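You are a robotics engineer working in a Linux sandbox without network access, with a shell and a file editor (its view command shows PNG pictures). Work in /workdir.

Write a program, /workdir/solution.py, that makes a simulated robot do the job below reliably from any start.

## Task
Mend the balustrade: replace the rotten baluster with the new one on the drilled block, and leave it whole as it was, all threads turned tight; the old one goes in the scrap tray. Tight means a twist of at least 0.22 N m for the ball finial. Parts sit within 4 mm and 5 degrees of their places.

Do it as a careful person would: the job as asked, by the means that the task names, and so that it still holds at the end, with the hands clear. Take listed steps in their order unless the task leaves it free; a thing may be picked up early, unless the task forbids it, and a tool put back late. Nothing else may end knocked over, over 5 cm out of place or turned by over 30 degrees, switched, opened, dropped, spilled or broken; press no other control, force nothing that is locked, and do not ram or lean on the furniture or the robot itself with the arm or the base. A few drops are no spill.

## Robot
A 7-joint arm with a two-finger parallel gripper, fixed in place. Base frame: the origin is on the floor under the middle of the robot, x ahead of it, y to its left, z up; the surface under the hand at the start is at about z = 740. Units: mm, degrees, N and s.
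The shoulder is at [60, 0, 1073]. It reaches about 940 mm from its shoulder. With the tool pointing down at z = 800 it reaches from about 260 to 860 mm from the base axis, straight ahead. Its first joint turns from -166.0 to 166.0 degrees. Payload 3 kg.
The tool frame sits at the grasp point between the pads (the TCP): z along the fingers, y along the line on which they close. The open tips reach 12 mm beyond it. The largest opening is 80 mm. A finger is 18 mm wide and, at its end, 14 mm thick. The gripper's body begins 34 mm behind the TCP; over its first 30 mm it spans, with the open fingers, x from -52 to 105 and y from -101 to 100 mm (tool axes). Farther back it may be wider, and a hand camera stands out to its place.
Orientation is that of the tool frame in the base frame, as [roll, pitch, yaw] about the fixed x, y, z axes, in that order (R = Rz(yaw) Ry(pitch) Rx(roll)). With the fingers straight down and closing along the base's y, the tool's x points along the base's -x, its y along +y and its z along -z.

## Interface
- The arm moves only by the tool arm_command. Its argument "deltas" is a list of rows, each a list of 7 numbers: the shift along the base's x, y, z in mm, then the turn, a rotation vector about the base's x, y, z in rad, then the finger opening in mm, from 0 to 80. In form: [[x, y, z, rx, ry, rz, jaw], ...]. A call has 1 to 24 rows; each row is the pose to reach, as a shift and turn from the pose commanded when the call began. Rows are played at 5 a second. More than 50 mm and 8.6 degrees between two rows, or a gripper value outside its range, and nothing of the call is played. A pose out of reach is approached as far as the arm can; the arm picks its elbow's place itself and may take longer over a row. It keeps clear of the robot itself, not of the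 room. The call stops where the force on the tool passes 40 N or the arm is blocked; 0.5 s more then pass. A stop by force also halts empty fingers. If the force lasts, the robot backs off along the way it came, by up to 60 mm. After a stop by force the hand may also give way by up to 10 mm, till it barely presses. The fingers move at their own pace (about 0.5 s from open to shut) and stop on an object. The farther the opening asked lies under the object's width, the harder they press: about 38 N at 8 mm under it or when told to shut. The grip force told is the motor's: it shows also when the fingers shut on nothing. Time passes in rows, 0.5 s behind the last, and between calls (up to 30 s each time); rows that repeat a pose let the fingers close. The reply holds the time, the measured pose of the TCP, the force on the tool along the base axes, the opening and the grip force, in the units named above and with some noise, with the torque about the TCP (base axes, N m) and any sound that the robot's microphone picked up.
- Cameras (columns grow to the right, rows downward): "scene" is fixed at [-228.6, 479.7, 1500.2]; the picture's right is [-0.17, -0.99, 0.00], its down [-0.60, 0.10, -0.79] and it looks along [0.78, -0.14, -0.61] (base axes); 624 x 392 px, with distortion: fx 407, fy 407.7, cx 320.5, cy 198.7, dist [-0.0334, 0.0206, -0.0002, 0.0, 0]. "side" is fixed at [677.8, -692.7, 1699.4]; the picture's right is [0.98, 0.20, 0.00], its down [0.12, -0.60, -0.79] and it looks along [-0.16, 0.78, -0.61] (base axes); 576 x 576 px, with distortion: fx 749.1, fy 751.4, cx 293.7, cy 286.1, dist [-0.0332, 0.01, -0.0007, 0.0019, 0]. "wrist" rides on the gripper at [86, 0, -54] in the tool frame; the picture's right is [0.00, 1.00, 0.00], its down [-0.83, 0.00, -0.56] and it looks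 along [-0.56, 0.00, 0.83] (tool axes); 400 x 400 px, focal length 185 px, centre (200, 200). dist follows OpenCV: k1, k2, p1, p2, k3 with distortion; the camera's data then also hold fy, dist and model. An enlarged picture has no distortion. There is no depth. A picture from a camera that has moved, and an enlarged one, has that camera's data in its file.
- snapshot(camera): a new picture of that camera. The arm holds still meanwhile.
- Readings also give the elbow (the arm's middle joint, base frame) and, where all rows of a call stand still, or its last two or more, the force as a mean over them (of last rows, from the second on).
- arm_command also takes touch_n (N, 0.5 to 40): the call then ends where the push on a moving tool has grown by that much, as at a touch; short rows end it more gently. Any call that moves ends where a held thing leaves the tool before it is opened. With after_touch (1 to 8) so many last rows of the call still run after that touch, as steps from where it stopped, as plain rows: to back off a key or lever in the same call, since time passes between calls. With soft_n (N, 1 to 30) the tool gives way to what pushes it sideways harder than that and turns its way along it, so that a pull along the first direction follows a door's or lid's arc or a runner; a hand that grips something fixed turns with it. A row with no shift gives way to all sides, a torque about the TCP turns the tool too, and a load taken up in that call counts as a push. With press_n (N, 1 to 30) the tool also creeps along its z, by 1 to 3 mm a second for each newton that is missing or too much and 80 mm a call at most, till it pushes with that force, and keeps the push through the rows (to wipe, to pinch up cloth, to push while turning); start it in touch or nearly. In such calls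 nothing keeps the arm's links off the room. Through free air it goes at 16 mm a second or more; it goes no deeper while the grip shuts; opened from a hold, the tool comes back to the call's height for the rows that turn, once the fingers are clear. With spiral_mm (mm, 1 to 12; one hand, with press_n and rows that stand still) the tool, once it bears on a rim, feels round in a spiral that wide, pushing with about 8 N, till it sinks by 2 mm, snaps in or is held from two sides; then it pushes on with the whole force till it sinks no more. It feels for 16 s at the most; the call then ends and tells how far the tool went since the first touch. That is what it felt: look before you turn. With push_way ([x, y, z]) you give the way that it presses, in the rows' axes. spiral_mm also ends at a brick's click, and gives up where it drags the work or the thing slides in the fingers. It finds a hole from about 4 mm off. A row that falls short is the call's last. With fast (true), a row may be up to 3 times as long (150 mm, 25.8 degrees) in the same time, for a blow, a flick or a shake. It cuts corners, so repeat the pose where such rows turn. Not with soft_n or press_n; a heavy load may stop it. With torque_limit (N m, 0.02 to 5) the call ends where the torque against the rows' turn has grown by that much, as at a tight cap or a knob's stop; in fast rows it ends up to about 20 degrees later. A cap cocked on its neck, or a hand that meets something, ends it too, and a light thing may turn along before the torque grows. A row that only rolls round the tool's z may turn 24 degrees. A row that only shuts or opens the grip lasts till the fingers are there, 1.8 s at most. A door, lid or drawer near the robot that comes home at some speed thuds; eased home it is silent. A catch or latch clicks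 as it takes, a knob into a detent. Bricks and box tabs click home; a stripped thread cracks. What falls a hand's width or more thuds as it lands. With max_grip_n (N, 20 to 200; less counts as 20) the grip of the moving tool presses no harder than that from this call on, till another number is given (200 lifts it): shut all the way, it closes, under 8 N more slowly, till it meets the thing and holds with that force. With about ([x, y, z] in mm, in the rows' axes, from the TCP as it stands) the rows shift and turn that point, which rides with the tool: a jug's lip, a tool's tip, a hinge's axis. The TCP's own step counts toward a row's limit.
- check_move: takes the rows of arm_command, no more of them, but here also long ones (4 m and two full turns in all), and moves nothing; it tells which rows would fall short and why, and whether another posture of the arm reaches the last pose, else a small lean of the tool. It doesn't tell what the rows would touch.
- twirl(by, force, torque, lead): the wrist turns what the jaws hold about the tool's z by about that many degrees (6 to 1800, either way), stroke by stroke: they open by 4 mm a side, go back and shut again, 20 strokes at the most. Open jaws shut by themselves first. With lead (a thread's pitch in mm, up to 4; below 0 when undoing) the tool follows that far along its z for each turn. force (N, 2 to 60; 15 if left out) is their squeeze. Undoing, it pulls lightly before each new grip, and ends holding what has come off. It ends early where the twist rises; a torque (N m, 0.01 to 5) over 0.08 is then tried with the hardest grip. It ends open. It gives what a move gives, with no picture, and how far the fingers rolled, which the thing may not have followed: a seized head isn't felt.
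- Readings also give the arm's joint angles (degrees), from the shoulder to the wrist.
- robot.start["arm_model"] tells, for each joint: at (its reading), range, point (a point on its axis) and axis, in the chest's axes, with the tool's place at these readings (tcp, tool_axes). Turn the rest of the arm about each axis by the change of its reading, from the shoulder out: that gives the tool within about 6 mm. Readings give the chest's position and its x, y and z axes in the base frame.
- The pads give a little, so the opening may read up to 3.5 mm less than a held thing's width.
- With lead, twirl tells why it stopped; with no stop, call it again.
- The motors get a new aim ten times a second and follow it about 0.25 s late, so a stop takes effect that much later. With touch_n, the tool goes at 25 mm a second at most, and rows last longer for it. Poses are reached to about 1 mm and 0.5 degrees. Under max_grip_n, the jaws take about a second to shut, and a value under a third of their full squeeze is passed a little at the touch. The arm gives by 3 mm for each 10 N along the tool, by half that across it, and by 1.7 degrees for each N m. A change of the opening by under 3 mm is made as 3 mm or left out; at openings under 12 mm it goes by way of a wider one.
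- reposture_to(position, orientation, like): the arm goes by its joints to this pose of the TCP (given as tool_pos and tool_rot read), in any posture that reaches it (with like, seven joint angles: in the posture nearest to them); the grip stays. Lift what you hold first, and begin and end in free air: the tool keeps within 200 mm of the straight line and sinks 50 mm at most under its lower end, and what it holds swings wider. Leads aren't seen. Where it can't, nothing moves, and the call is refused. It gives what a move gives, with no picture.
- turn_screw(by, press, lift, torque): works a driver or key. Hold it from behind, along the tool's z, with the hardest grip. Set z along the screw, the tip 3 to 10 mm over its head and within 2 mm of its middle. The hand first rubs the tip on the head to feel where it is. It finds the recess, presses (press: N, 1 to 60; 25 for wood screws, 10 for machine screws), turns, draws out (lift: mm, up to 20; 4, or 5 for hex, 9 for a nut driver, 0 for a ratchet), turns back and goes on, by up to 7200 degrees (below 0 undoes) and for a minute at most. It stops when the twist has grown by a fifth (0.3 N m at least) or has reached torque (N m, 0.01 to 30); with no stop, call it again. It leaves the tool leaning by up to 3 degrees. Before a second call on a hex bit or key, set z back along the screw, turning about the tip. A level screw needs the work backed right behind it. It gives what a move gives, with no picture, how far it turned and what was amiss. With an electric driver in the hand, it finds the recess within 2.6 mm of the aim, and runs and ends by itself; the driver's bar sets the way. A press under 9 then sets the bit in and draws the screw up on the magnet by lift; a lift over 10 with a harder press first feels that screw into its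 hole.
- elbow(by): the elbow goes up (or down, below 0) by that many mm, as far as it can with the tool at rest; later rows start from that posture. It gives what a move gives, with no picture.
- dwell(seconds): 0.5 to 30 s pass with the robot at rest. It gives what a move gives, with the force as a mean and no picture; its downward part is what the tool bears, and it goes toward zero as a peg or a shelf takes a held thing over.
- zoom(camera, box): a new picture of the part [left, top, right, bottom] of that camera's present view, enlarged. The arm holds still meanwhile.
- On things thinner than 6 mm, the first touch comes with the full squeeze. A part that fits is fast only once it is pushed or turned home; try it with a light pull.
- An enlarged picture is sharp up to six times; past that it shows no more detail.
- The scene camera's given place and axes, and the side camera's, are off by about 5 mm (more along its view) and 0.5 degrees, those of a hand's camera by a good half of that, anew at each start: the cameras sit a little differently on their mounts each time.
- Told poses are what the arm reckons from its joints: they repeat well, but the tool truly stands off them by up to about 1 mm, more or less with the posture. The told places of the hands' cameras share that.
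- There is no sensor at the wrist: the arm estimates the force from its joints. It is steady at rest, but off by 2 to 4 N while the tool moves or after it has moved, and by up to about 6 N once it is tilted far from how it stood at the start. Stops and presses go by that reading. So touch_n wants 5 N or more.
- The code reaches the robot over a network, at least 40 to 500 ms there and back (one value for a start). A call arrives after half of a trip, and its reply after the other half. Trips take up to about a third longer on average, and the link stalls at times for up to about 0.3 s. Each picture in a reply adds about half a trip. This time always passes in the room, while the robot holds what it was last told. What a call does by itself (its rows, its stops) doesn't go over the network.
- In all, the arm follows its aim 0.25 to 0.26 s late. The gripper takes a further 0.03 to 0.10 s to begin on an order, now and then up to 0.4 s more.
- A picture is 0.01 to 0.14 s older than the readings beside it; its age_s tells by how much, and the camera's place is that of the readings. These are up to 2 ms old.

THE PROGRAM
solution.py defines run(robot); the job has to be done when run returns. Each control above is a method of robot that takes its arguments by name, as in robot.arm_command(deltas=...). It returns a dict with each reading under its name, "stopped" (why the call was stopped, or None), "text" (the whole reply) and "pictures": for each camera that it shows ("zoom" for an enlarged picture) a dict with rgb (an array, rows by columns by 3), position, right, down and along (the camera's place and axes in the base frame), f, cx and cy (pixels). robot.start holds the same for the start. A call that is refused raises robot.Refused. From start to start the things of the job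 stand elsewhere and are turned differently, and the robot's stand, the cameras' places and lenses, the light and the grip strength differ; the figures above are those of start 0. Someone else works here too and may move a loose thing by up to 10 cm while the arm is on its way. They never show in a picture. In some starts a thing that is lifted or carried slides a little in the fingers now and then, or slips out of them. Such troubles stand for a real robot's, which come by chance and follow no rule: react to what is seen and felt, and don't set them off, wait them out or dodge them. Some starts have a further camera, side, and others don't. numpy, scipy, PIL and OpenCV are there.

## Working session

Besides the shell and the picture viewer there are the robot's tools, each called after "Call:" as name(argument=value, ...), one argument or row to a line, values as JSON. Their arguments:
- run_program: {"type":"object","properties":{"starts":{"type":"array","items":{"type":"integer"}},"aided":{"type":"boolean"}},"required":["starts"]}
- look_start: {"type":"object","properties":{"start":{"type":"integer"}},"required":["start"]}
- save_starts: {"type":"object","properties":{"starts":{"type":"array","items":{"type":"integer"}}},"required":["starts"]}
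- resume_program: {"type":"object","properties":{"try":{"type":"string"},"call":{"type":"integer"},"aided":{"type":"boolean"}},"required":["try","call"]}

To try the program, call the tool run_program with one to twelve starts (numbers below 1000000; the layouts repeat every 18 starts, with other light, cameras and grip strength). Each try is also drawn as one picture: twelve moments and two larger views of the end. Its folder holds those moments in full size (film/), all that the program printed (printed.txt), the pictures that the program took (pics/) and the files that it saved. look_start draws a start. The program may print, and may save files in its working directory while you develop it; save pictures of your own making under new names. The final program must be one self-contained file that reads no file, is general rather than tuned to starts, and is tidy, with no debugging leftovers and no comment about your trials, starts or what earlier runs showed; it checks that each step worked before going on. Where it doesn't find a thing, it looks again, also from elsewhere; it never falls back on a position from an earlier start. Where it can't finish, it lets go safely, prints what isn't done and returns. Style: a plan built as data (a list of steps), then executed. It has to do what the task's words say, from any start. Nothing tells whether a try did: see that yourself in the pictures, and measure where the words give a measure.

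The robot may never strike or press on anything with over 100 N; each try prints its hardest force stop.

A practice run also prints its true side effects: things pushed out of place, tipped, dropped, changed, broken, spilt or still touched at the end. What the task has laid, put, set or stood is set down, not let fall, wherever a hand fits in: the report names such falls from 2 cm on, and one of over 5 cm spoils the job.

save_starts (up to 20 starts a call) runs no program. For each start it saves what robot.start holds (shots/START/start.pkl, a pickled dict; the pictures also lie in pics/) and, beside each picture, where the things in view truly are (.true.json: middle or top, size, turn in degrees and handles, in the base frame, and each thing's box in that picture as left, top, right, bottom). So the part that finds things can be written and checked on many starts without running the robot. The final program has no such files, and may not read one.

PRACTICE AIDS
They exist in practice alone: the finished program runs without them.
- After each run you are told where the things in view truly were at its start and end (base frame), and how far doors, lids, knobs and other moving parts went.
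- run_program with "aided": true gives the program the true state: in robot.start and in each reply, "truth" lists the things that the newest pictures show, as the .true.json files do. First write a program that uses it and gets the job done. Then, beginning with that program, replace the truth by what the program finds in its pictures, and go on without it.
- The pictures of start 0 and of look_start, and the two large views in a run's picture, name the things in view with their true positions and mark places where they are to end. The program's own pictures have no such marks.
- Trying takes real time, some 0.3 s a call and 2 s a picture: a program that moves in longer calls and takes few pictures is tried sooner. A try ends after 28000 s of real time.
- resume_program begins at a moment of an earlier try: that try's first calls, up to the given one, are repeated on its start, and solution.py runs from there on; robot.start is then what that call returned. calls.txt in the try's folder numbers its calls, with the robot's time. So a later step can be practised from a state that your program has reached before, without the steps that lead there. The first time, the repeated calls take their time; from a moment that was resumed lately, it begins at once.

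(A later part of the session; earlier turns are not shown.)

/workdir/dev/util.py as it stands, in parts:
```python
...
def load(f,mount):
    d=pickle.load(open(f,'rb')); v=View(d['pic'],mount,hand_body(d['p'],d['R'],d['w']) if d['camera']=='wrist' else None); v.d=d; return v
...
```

View /workdir/dev/m.png

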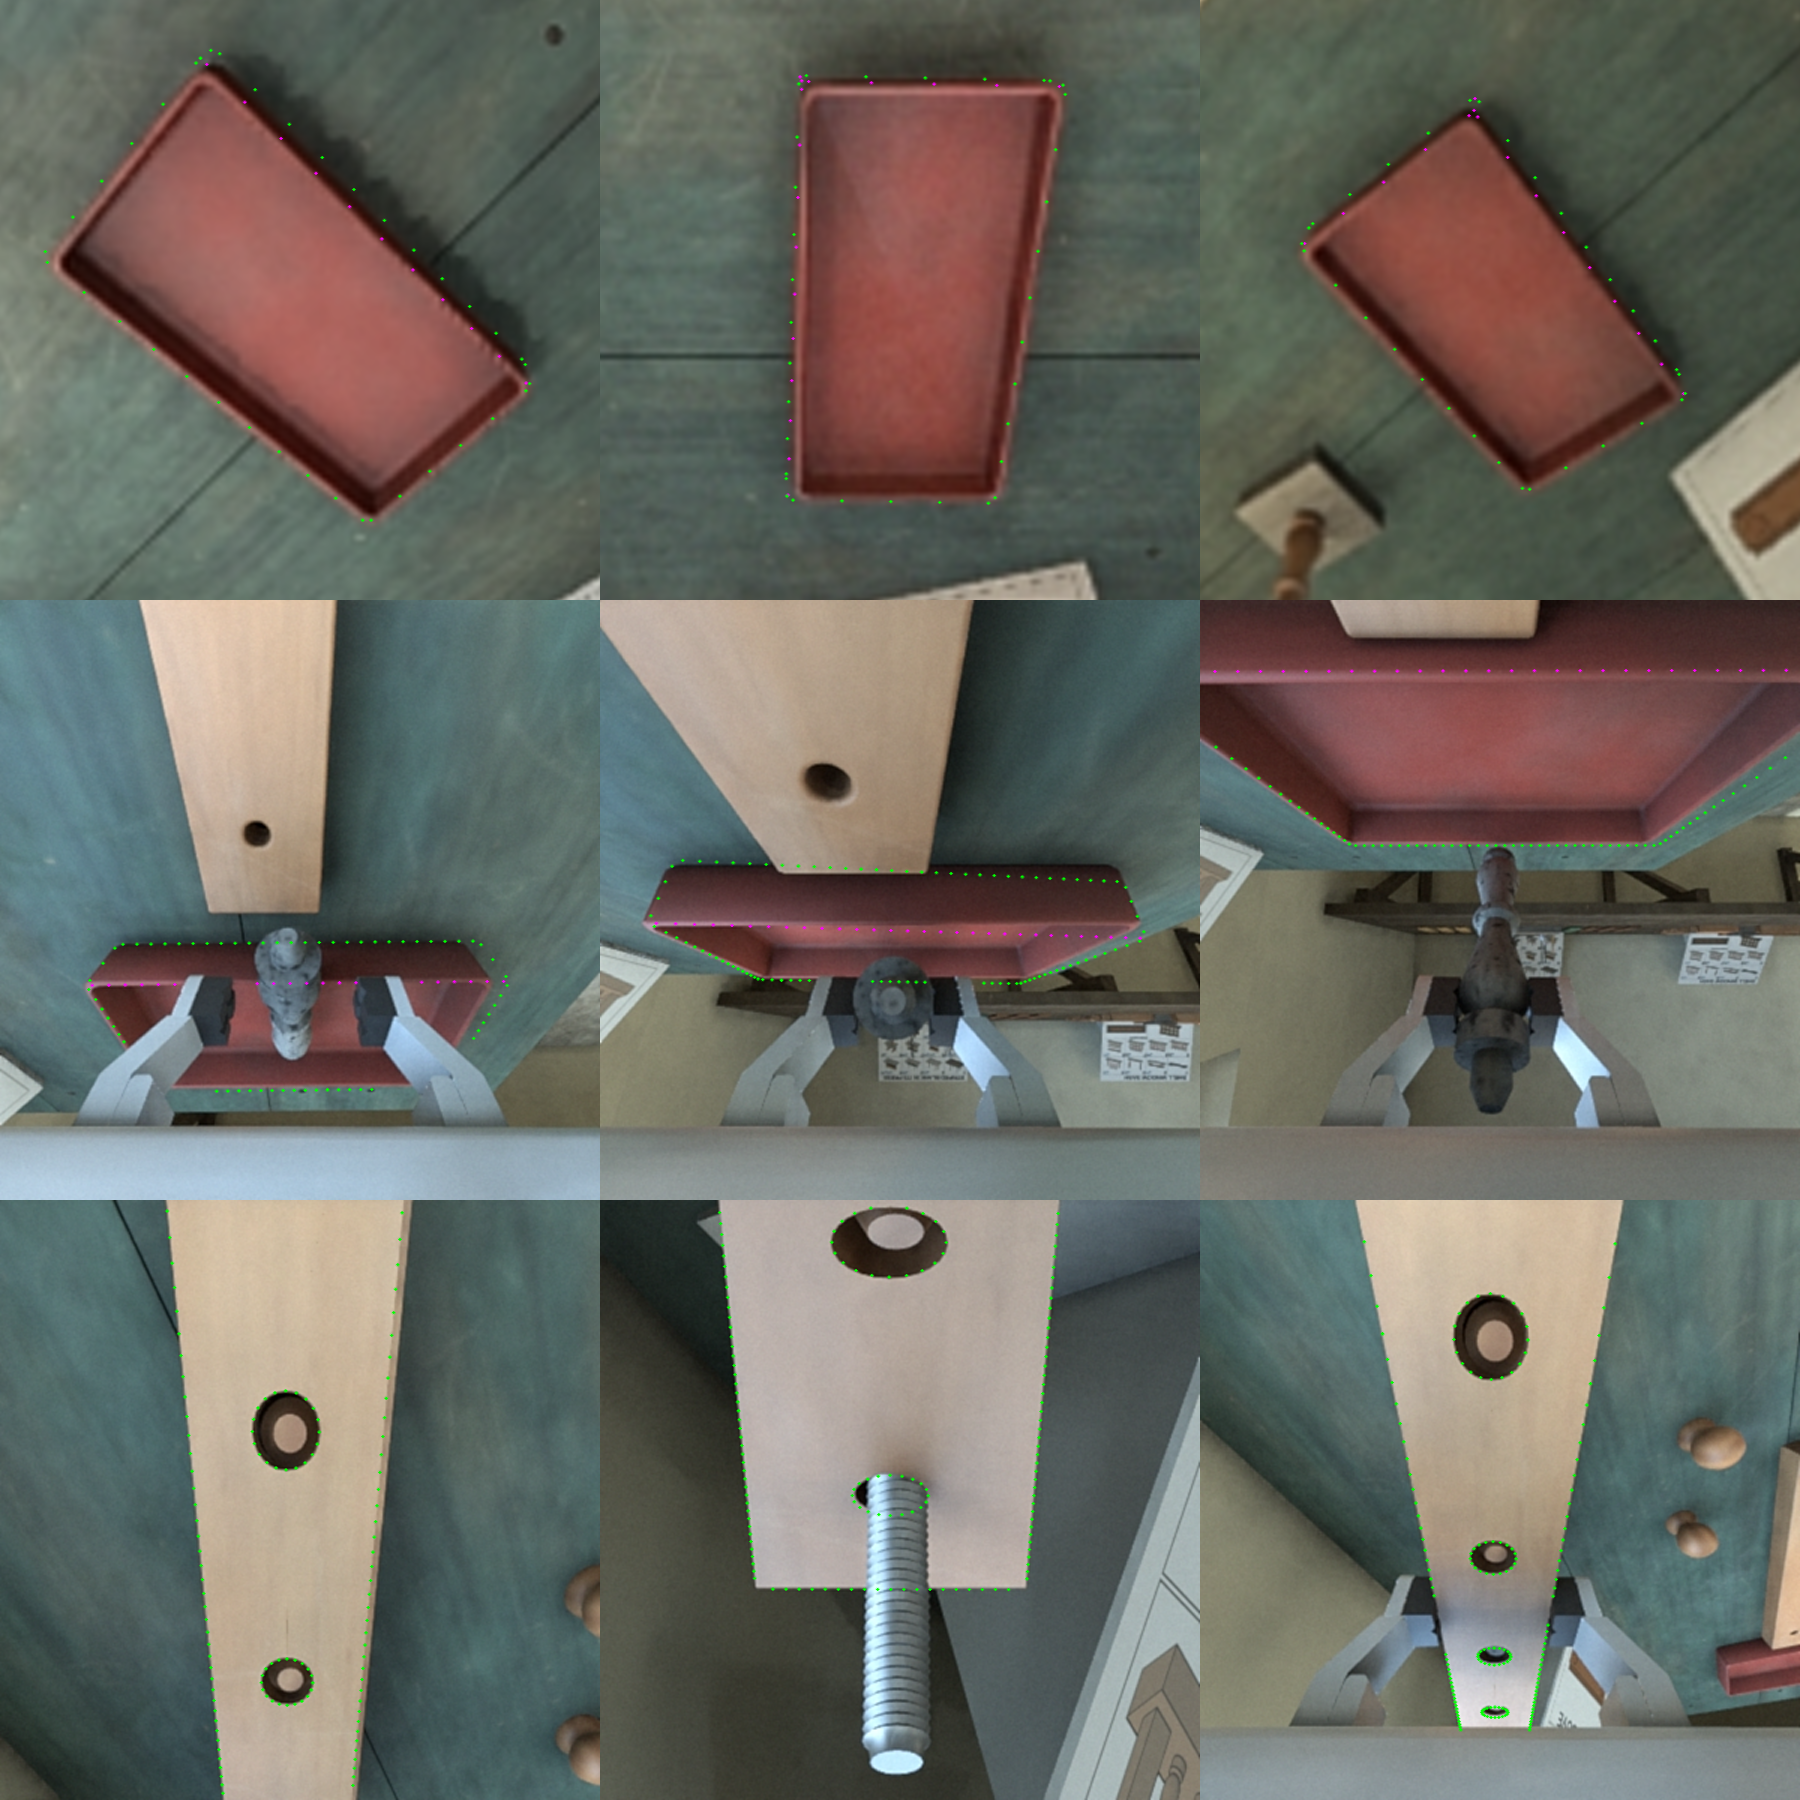

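```bash
cd /workdir; python3 - <<'E'
import pickle,numpy as np
for s in range(18):
    d=pickle.load(open(f'shots/{s}/start.pkl','rb'))
    print(s,d['chest position'],d['arm_model']['point'][1],d['tool_pos'],d['tool_rot'],d['joint angles'],list(d['pictures']))
E
grep -h -i -E "short|stopped|touch" runs/*/printed.txt | cut -c1-260 | sort | uniq | head -30; head -c 1500 runs/010_start7/calls.txt
```

```text
0 [0.1, -0.1, 1072.9] [60.0, 0.0, 0.0] [478.0, 82.3, 1229.0] [180.0, 0.0, 180.0] [6.6, -23.9, 3.6, 120.0, 1.5, 83.9, 9.7] ['scene', 'wrist', 'side']
1 [0.2, -0.0, 1073.1] [60.0, 0.0, 0.0] [407.6, 263.1, 1231.2] [-180.0, 0.0, -180.0] [32.6, -22.2, 3.7, 118.2, 1.4, 83.9, 35.8] ['scene', 'wrist', 'side']
2 [0.0, 0.0, 1072.9] [60.0, 0.0, 0.0] [273.1, 488.6, 1141.6] [180.0, 0.0, -180.0] [65.8, -4.9, 0.6, 113.8, 0.0, 71.1, 66.4] ['scene', 'wrist', 'side']
3 [0.2, -0.2, 1073.0] [60.0, 0.0, 0.0] [511.8, 79.0, 1136.9] [180.0, 0.0, -180.0] [9.2, -17.9, 0.6, 128.1, 0.2, 69.7, 9.8] ['scene', 'wrist', 'side']
4 [-0.1, -0.0, 1073.0] [60.0, 0.0, 0.0] [405.7, 70.6, 1195.9] [180.0, 0.0, -180.0] [7.0, -37.6, 3.4, 135.4, 2.1, 82.2, 9.4] ['scene', 'wrist', 'side']
5 [0.1, 0.1, 1072.9] [60.0, 0.0, 0.0] [412.4, 202.7, 1182.5] [179.9, 0.0, 179.9] [27.4, -27.8, 2.0, 130.2, 1.1, 77.6, 29.1] ['scene', 'wrist', 'side']
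6 [0.1, -0.1, 1073.1] [60.0, 0.0, 0.0] [341.9, 256.6, 1134.4] [179.9, 0.0, 180.0] [43.9, -32.0, -1.3, 140.4, -0.7, 71.5, 43.0] ['scene', 'wrist', 'side']
7 [0.0, 0.1, 1072.9] [60.0, 0.0, 0.0] [380.7, 8.9, 1151.3] [-179.8, 0.1, -179.7] [4.9, -44.1, -2.5, 146.1, -2.0, 77.9, 3.3] ['scene', 'wrist', 'side']
8 [-0.0, -0.0, 1073.2] [60.0, 0.0, 0.0] [531.7, -125.1, 1179.0] [-179.9, 0.1, -179.9] [-13.0, -13.4, -1.7, 117.5, -0.4, 75.8, -14.6] ['scene', 'wrist', 'side']
9 [0.2, 0.1, 1072.9] [60.0, 0.0, 0.0] [536.1, 6.7, 1161.8] [180.0, 0.0, 180.0] [0.8, -15.3, 0.0, 121.9, 0.0, 73.3, 0.8] ['scene', 'wrist', 'side']
10 [-0.1, 0.2, 1073.0] [60.0, 0.0, 0.0] [452.2, -176.4, 1145.2] [-180.0, 0.0, 179.9] [-22.4, -23.2, -1.6, 131.7, -0.7, 71.5, -23.6] ['scene', 'wrist', 'side']
11 [0.2, 0.0, 1072.8] [60.0, 0.0, 0.0] [379.7, 3.1, 1174.4] [-179.9, 0.0, 179.9] [2.1, -44.1, -1.1, 142.7, -0.9, 81.3, 1.5] ['scene', 'wrist', 'side']
12 [-0.0, -0.1, 1072.9] [60.0, 0.0, 0.0] [333.9, 390.2, 1191.7] [179.9, -0.1, 179.9] [53.6, -15.4, 1.2, 117.6, 0.4, 77.7, 54.8] ['scene', 'wrist', 'side']
13 [-0.1, -0.1, 1073.1] [60.0, 0.0, 0.0] [288.6, 298.6, 1191.2] [-179.9, 0.0, -179.9] [50.3, -33.2, 1.8, 133.0, 1.0, 80.3, 51.5] ['scene', 'wrist', 'side']
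14 [0.1, -0.2, 1073.0] [60.0, 0.0, 0.0] [525.7, 50.6, 1127.8] [-180.0, 0.0, -180.0] [6.0, -15.9, 0.2, 127.5, 0.0, 68.4, 6.1] ['scene', 'wrist', 'side']
15 [-0.1, 0.1, 1073.0] [60.0, 0.0, 0.0] [123.7, -471.7, 1227.1] [180.0, 0.0, -179.9] [-80.2, -15.2, -1.8, 112.3, -0.5, 82.9, -82.0] ['scene', 'wrist', 'side']
16 [-0.1, 0.1, 1073.0] [60.0, 0.0, 0.0] [416.3, 249.6, 1197.6] [180.0, 0.0, 179.9] [32.9, -22.7, 1.8, 123.6, 0.7, 79.0, 34.5] ['scene', 'wrist', 'side']
17 [0.0, -0.1, 1073.0] [60.0, 0.0, 0.0] [399.6, 94.0, 1190.0] [-179.9, -0.1, -179.9] [12.8, -37.6, 2.0, 136.3, 1.2, 81.4, 14.1] ['scene', 'wrist', 'side']
dict_keys(['stopped', 'text', 'clock', 'tool_pos', 'tool_rot', 'ft_force', 'torque', 'gripper_width', 'gripper_force', 'joint angles', 'elbow', "joints allow a turn about the tool's z of", 'chest position', 'chest axes', 'truth', 'pictures']) dict_keys([])
dict_keys(['stopped', 'text', 'clock', 'tool_pos', 'tool_rot', 'ft_force', 'torque', 'gripper_width', 'gripper_force', 'joint angles', 'elbow', 'chest position', 'chest axes', 'truth', 'pictures', 'arm_model'])
stopped None [-0.6  1.8 10.6] ['hardest press of base, trunk or arm so far: 40 N', 'stops so far: 1']
stopped None [-1.  -1.7 -9. ] ['hardest press of base, trunk or arm so far: 40 N', 'stops so far: 1']
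stopped None [0.4 0.3 6.8] ['hardest press of base, trunk or arm so far: 40 N', 'stops so far: 1']
stopped None [0.6 1.7 8.4] ['hardest press of base, trunk or arm so far: 40 N', 'stops so far: 1']
stopped stopped in row 1: the arm was blocked (hand on something outside); the commanded pose is now the measured one [3.3 4.5 9.7] ['the wrist leant on something, up to 42 N', 'hardest press of base, trunk or arm so far: 40 N', 'stops so far: 1', 'stopped in 
stopped stopped in row 1: the force on the tool changed by as much as was asked; the commanded pose now lies on the row's line, as far along as the tool got [ 0.  -1.   3.4] ['hardest press of base, trunk or arm so far: 40 N', 'stops so far: 1', "stopped in ro
stopped stopped in row 1: the force on the tool changed by as much as was asked; the commanded pose now lies on the row's line, as far along as the tool got [-0.2  0.3 13.8] ['hardest press of base, trunk or arm so far: 40 N', 'stops so far: 1', "stopped in ro
stopped stopped in row 1: the force on the tool changed by as much as was asked; the commanded pose now lies on the row's line, as far along as the tool got [0.2 0.  5.8] ['hardest press of base, trunk or arm so far: 40 N', 'stops so far: 1', "stopped in row 1
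stopped stopped in row 1: the force on the tool passed its limit at 121 N (the readings are from after the stop); the commanded pose is now the measured one [ 0.2 -0.4 12. ] ['hardest press of base, trunk or arm so far: 40 N', 'stops so far: 2, the hardest at 
stopped stopped in row 3: the held thing left the tool; the commanded pose is now the measured one [ 0.7  0.2 -4.2] ['hardest press of base, trunk or arm so far: 40 N', 'stops so far: 1', 'stopped in row 3: the held thing left the tool; the commanded pose is n
touch t 372.8 p [ 55.1 662.1 829.6] err [-0.7 -0.1 -0.4] F [-1.7 -1.   0.5] T [ 0.34 -0.01 -0.23] w 24.4 18.8  ([25.0, 694.0, 804.0], 50.0, 65)
{'stopped': None, 'text': 'clock: 3.5\ntool_pos: [407.6, 262.9, 1241.0]\ntool_rot: [-180.0, 0.0, -180.0]\nft_force: [-0.5, 0.0, -2.2]\nmean force: [-0.5, 0.02, -2.17]\ntorque: [-0.03, -0.01, -0.07]\ngripper_width: 80.1\ngripper_force: 0.0\njoint angles: [32.5,
{'stopped': None, 'text': 'would fall short: row 1 (row 1: the arm is stretched; short by 15.0 mm and 0.0 degrees; no clear posture reaches the last pose from here; it does with the tool turned by [21.0, -21.0, 0.0] degrees about the base axes)', 'would fall s
1 3.2 s arm_command
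2 3.4 s snapshot
3 3.8 s zoom
4 4.1 s zoom
5 4.4 s zoom
6 4.7 s zoom
7 5.0 s zoom
8 5.3 s zoom
9 5.6 s zoom
10 5.9 s zoom
11 6.2 s zoom
12 6.5 s zoom
13 6.8 s zoom
14 7.1 s zoom
15 7.4 s zoom
16 8.6 s arm_command
17 12.3 s arm_command
18 13.8 s arm_command
19 14.0 s snapshot
20 14.3 s zoom
21 14.6 s zoom
22 14.9 s zoom
23 15.2 s zoom
24 15.5 s zoom
25 17.2 s arm_command
26 20.9 s arm_command
27 22.8 s arm_command
28 22.9 s snapshot
29 23.2 s zoom
30 24.4 s arm_command
31 24.6 s zoom
32 27.6 s arm_command
33 28.7 s arm_command
34 33.5 s arm_command
35 34.6 s arm_command
36 39.3 s arm_command
37 40.4 s arm_command
38 45.2 s arm_command
39 46.3 s arm_command
40 51.0 s arm_command
41 52.1 s arm_command
42 56.8 s arm_command
43 57.9 s arm_command
44 62.6 s arm_command
45 63.7 s arm_command
46 68.4 s arm_command
47 69.5 s arm_command
48 74.2 s arm_command
49 75.3 s arm_command
50 80.3 s arm_command
51 81.4 s arm_command
52 86.1 s arm_command
53 87.2 s arm_command
54 91.9 s arm_command
55 93.0 s arm_command
56 97.7 s arm_command
57 98.8 s arm_command
58 103.5 s arm_command
59 104.6 s arm_command
60 109.5 s arm_command
61 110.6 s arm_command
62 115.3 s arm_command
63 116.4 s arm_command
64 121.4 s arm_command
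65 122.5 s arm_command
66 127.2 s arm_command
67 128.3 s arm_command
68 133.0 s arm_command
69 134.1 s arm_command
70 138.9 s arm_command
71 140.0 s arm_command
72 144.7 s arm_command
73 145.8 s arm_command
74 150.5 s arm_command
75 151.6 s arm_command
76 156
```

```bash
cd /workdir; grep -B3 -A3 "held thing" runs/*/printed.txt | cut -c1-420; grep -h "would fall short" runs/*/printed.txt | cut -c1-900 | head -3; cat dev/e5.py; cat runs/00[78]_start7/printed.txt | cut -c1-200 | tail -50
```

```text
runs/010_start7/printed.txt-piv t 376.9 p [ 73.3 643.6 792.2] err [-0.7  0.1  0.7] F [-1.1 -2.1  1.2] T [ 0.37 -0.07 -0.11] w 24.4 19.6  ([42.0, 676.0, 777.0], 46.0, 82) (None, -45.0, None) ([27.0, 694.0, 755.0], -45.0, 0)
runs/010_start7/printed.txt-stopped None [-0.6  1.8 10.6] ['hardest press of base, trunk or arm so far: 40 N', 'stops so far: 1']
runs/010_start7/printed.txt-piv t 378.2 p [ 77.4 641.3 787.6] err [0. 0. 0.] F [-3.6 -3.4 21.1] T [0.2  0.09 0.07] w 24.4 19.4  ([47.0, 673.0, 791.0], 42.0, 107) (None, -45.0, None) ([27.0, 695.0, 755.0], -45.0, 0)
runs/010_start7/printed.txt:stopped stopped in row 3: the held thing left the tool; the commanded pose is now the measured one [ 0.7  0.2 -4.2] ['hardest press of base, trunk or arm so far: 40 N', 'stops so far: 1', 'stopped in row 3: the held thing left the tool; the commanded pose is now the measured one']
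runs/010_start7/printed.txt-piv t 380.1 p [ 81.4 636.9 757.7] err [0. 0. 0.] F [ 0.9 -1.4 -0.7] T [ 0.09  0.2  -0.02] w 16.0 0.1  ([53.0, 670.0, 781.0], 41.0, 92) (None, -45.0, None) ([26.0, 696.0, 755.0], -45.0, 0)
runs/010_start7/printed.txt-stopped None [0.6 1.7 8.4] ['hardest press of base, trunk or arm so far: 40 N', 'stops so far: 1']
runs/010_start7/printed.txt-piv t 381.5 p [ 82.8 636.9 754.9] err [0. 0. 0.] F [ 2.6 -4.2 14.7] T [ 0.37  0.37 -0.14] w 16.0 0.1  ([53.0, 671.0, 783.0], 40.0, 99) (None, -45.0, None) ([25.0, 698.0, 755.0], -45.0, 0)
{'stopped': None, 'text': 'would fall short: row 1 (row 1: the arm is stretched; short by 15.0 mm and 0.0 degrees; no clear posture reaches the last pose from here; it does with the tool turned by [21.0, -21.0, 0.0] degrees about the base axes)', 'would fall short': 'row 1 (row 1: the arm is stretched; short by 15.0 mm and 0.0 degrees; no clear posture reaches the last pose from here; it does with the tool turned by [21.0, -21.0, 0.0] degrees about the base axes)', 'truth': [{'name': 'balustrade sill', 'centre': [782.0, 310.0, 846.0], 'size': [330.0, 85.0, 211.0], 'yaw': -61.0, 'tilt': 0, 'foot_top_z': [740.0, 951.0]}, {'name': 'baluster', 'centre': [743.0, 381.0, 841.0], 'size': [26.0, 26.0, 155.0], 'yaw': -61.0, 'tilt': 0, 'foot_top_z': [763.0, 918.0]}, {'name': 'baluster', 'centre': [522.0, 147.0, 829.0], 'size': [26.0, 26.0, 155.0], 'yaw': -54.0, 'tilt': 0, 'foot_top_z': [751.0, 906.
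def run(robot):
    A=Arm(robot); A.show('at'); print(A.q, robot.start['elbow'])
    for cam in ('scene','side'):
        c=robot.snapshot(camera=cam)['pictures'][cam]
        d=np.array([380,330,880])-c['position']; z=d@c['along']; u=c['cx']+c['f']*(d@c['right'])/z; v=c['cy']+c['f']*(d@c['down'])/z; h=c['f']*300/z
        A.pic(cam,[int(u-h),int(v-h*.7),int(u+h),int(v+h*.7)],cam)
plan 17 -28.829824904970394 131.1701750950296
stroke 160 t 33.5 p [554.  615.7 971.3] err [-1.   0.7  0.2] F [-4.5 -1.   2.4] T [ 0.  -0.1 -0.2] w 32.4 30.5  ([554.0, 615.0, 965.0], 89.0, 0) ([645.0, 361.0, 965.0], -70.0, 0)
stroke 320 t 45.2 p [554.  616.1 971.7] err [-1.   1.1  0.1] F [-2.8  1.2  0.1] T [-0.12  0.18  0.06] w 32.8 31.9  ([555.0, 615.0, 966.0], -111.0, 0) ([645.0, 361.0, 965.0], -70.0, 0)
stroke 480 t 56.8 p [553.5 615.8 972.4] err [-1.5  0.8  0.2] F [-3.4  0.   1.2] T [0.11 0.27 0.03] w 32.8 32.6  ([554.0, 615.0, 966.0], 49.0, 0) ([645.0, 361.0, 965.0], -70.0, 0)
stroke 640 t 68.4 p [553.8 615.8 973.1] err [-1.2  0.8  0.4] F [-3.5 -1.7  1.7] T [ 0.07 -0.05 -0.06] w 32.4 32.8  ([554.0, 615.0, 967.0], -152.0, 0) ([644.0, 360.0, 965.0], -70.0, 0)
pull 2080.0 0.0
pull 2240.0 1.2999999999999545
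off t 189.2 p [554.9 615.1 995.6] err [-0.1  0.1  0.1] F [-0.3 -0.2 -0.5] T [ 0.05  0.07 -0.02] w 32.8 30.4  ([555.0, 614.0, 989.0], 7.0, 0) ([643.0, 360.0, 965.0], -71.0, 0)
stopped stopped in row 1: the arm was blocked (hand on something outside); the commanded pose is now the measured one [3.3 4.5 9.7] ['the wrist leant on something, up to 42 N', 'hardest press of base,
set t 197.7 p [433.3 434.5 773.2] err [0. 0. 0.] F [-0.5  0.4 -0.4] T [-0.1   0.    0.14] w 32.8 30.6  ([434.0, 434.0, 766.0], -76.0, 1) ([643.0, 360.0, 965.0], -71.0, 0)
left t 199.9 p [422.4 421.7 820.1] err [-0.8 -1.2 -0.7] F [-0.2  0.  -1. ] T [0.11 0.2  0.03] w 54.4 0.1  ([435.0, 433.0, 763.0], -76.0, 0) ([643.0, 360.0, 965.0], -71.0, 0)
plan 0 -73.32151283498845 226.67848716501155
stroke 300 t 213.4 p [644.2 360.7 971.4] err [-0.8 -0.3 -0.1] F [-1.2 -1.1  2. ] T [ 0.   -0.03  0.09] w 33.6 36.9  ([435.0, 433.0, 763.0], -76.0, 0) ([645.0, 360.0, 966.0], -130.0, 0)
stroke 600 t 222.6 p [644.  360.7 971.9] err [-1.  -0.3 -0.7] F [-1.8 -1.1  0.1] T [-0.02  0.07  0.11] w 33.6 34.3  ([435.0, 433.0, 763.0], -76.0, 0) ([645.0, 360.0, 967.0], 170.0, 0)
pull 2100.0 0.10000000000002274
pull 2400.0 2.199999999999932
off t 282.1 p [644.9 360.6 993.8] err [-0.1 -0.4 -1.7] F [ 0.4 -0.2  0.1] T [0.   0.04 0.15] w 34.0 37.0  ([435.0, 433.0, 763.0], -76.0, 0) ([645.0, 360.0, 990.0], 171.0, 0)
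stopped stopped in row 1: the force on the tool changed by as much as was asked; the commanded pose now lies on the row's line, as far along as the tool got [ 0.  -1.   3.4] ['hardest press of base, t
set t 292.8 p [380.  519.  766.9] err [0. 0. 0.] F [ 0.2 -1.2  1.5] T [0.17 0.06 0.02] w 34.0 36.7  ([435.0, 433.0, 763.0], -76.0, 0) ([381.0, 518.0, 763.0], 2.0, 0)
left t 295.0 p [380.1 518.8 816.5] err [-0.  -0.2 -0.4] F [ 1.  -0.2  0.9] T [0.07 0.22 0.09] w 54.8 0.0  ([435.0, 433.0, 763.0], -76.0, 0) ([381.0, 518.0, 763.0], 2.0, 0)
at t 196.5 p [430.9 430.9 771.9] err [0. 0. 0.] F [-0.1 -0.3  1. ] T [-0.05  0.1  -0.14] w 32.8 31.0 
[46.3, 33.3, 0.7, 131.0, -13.6, -1.3, 11.4] [227.0, 175.9, 1291.9]
```

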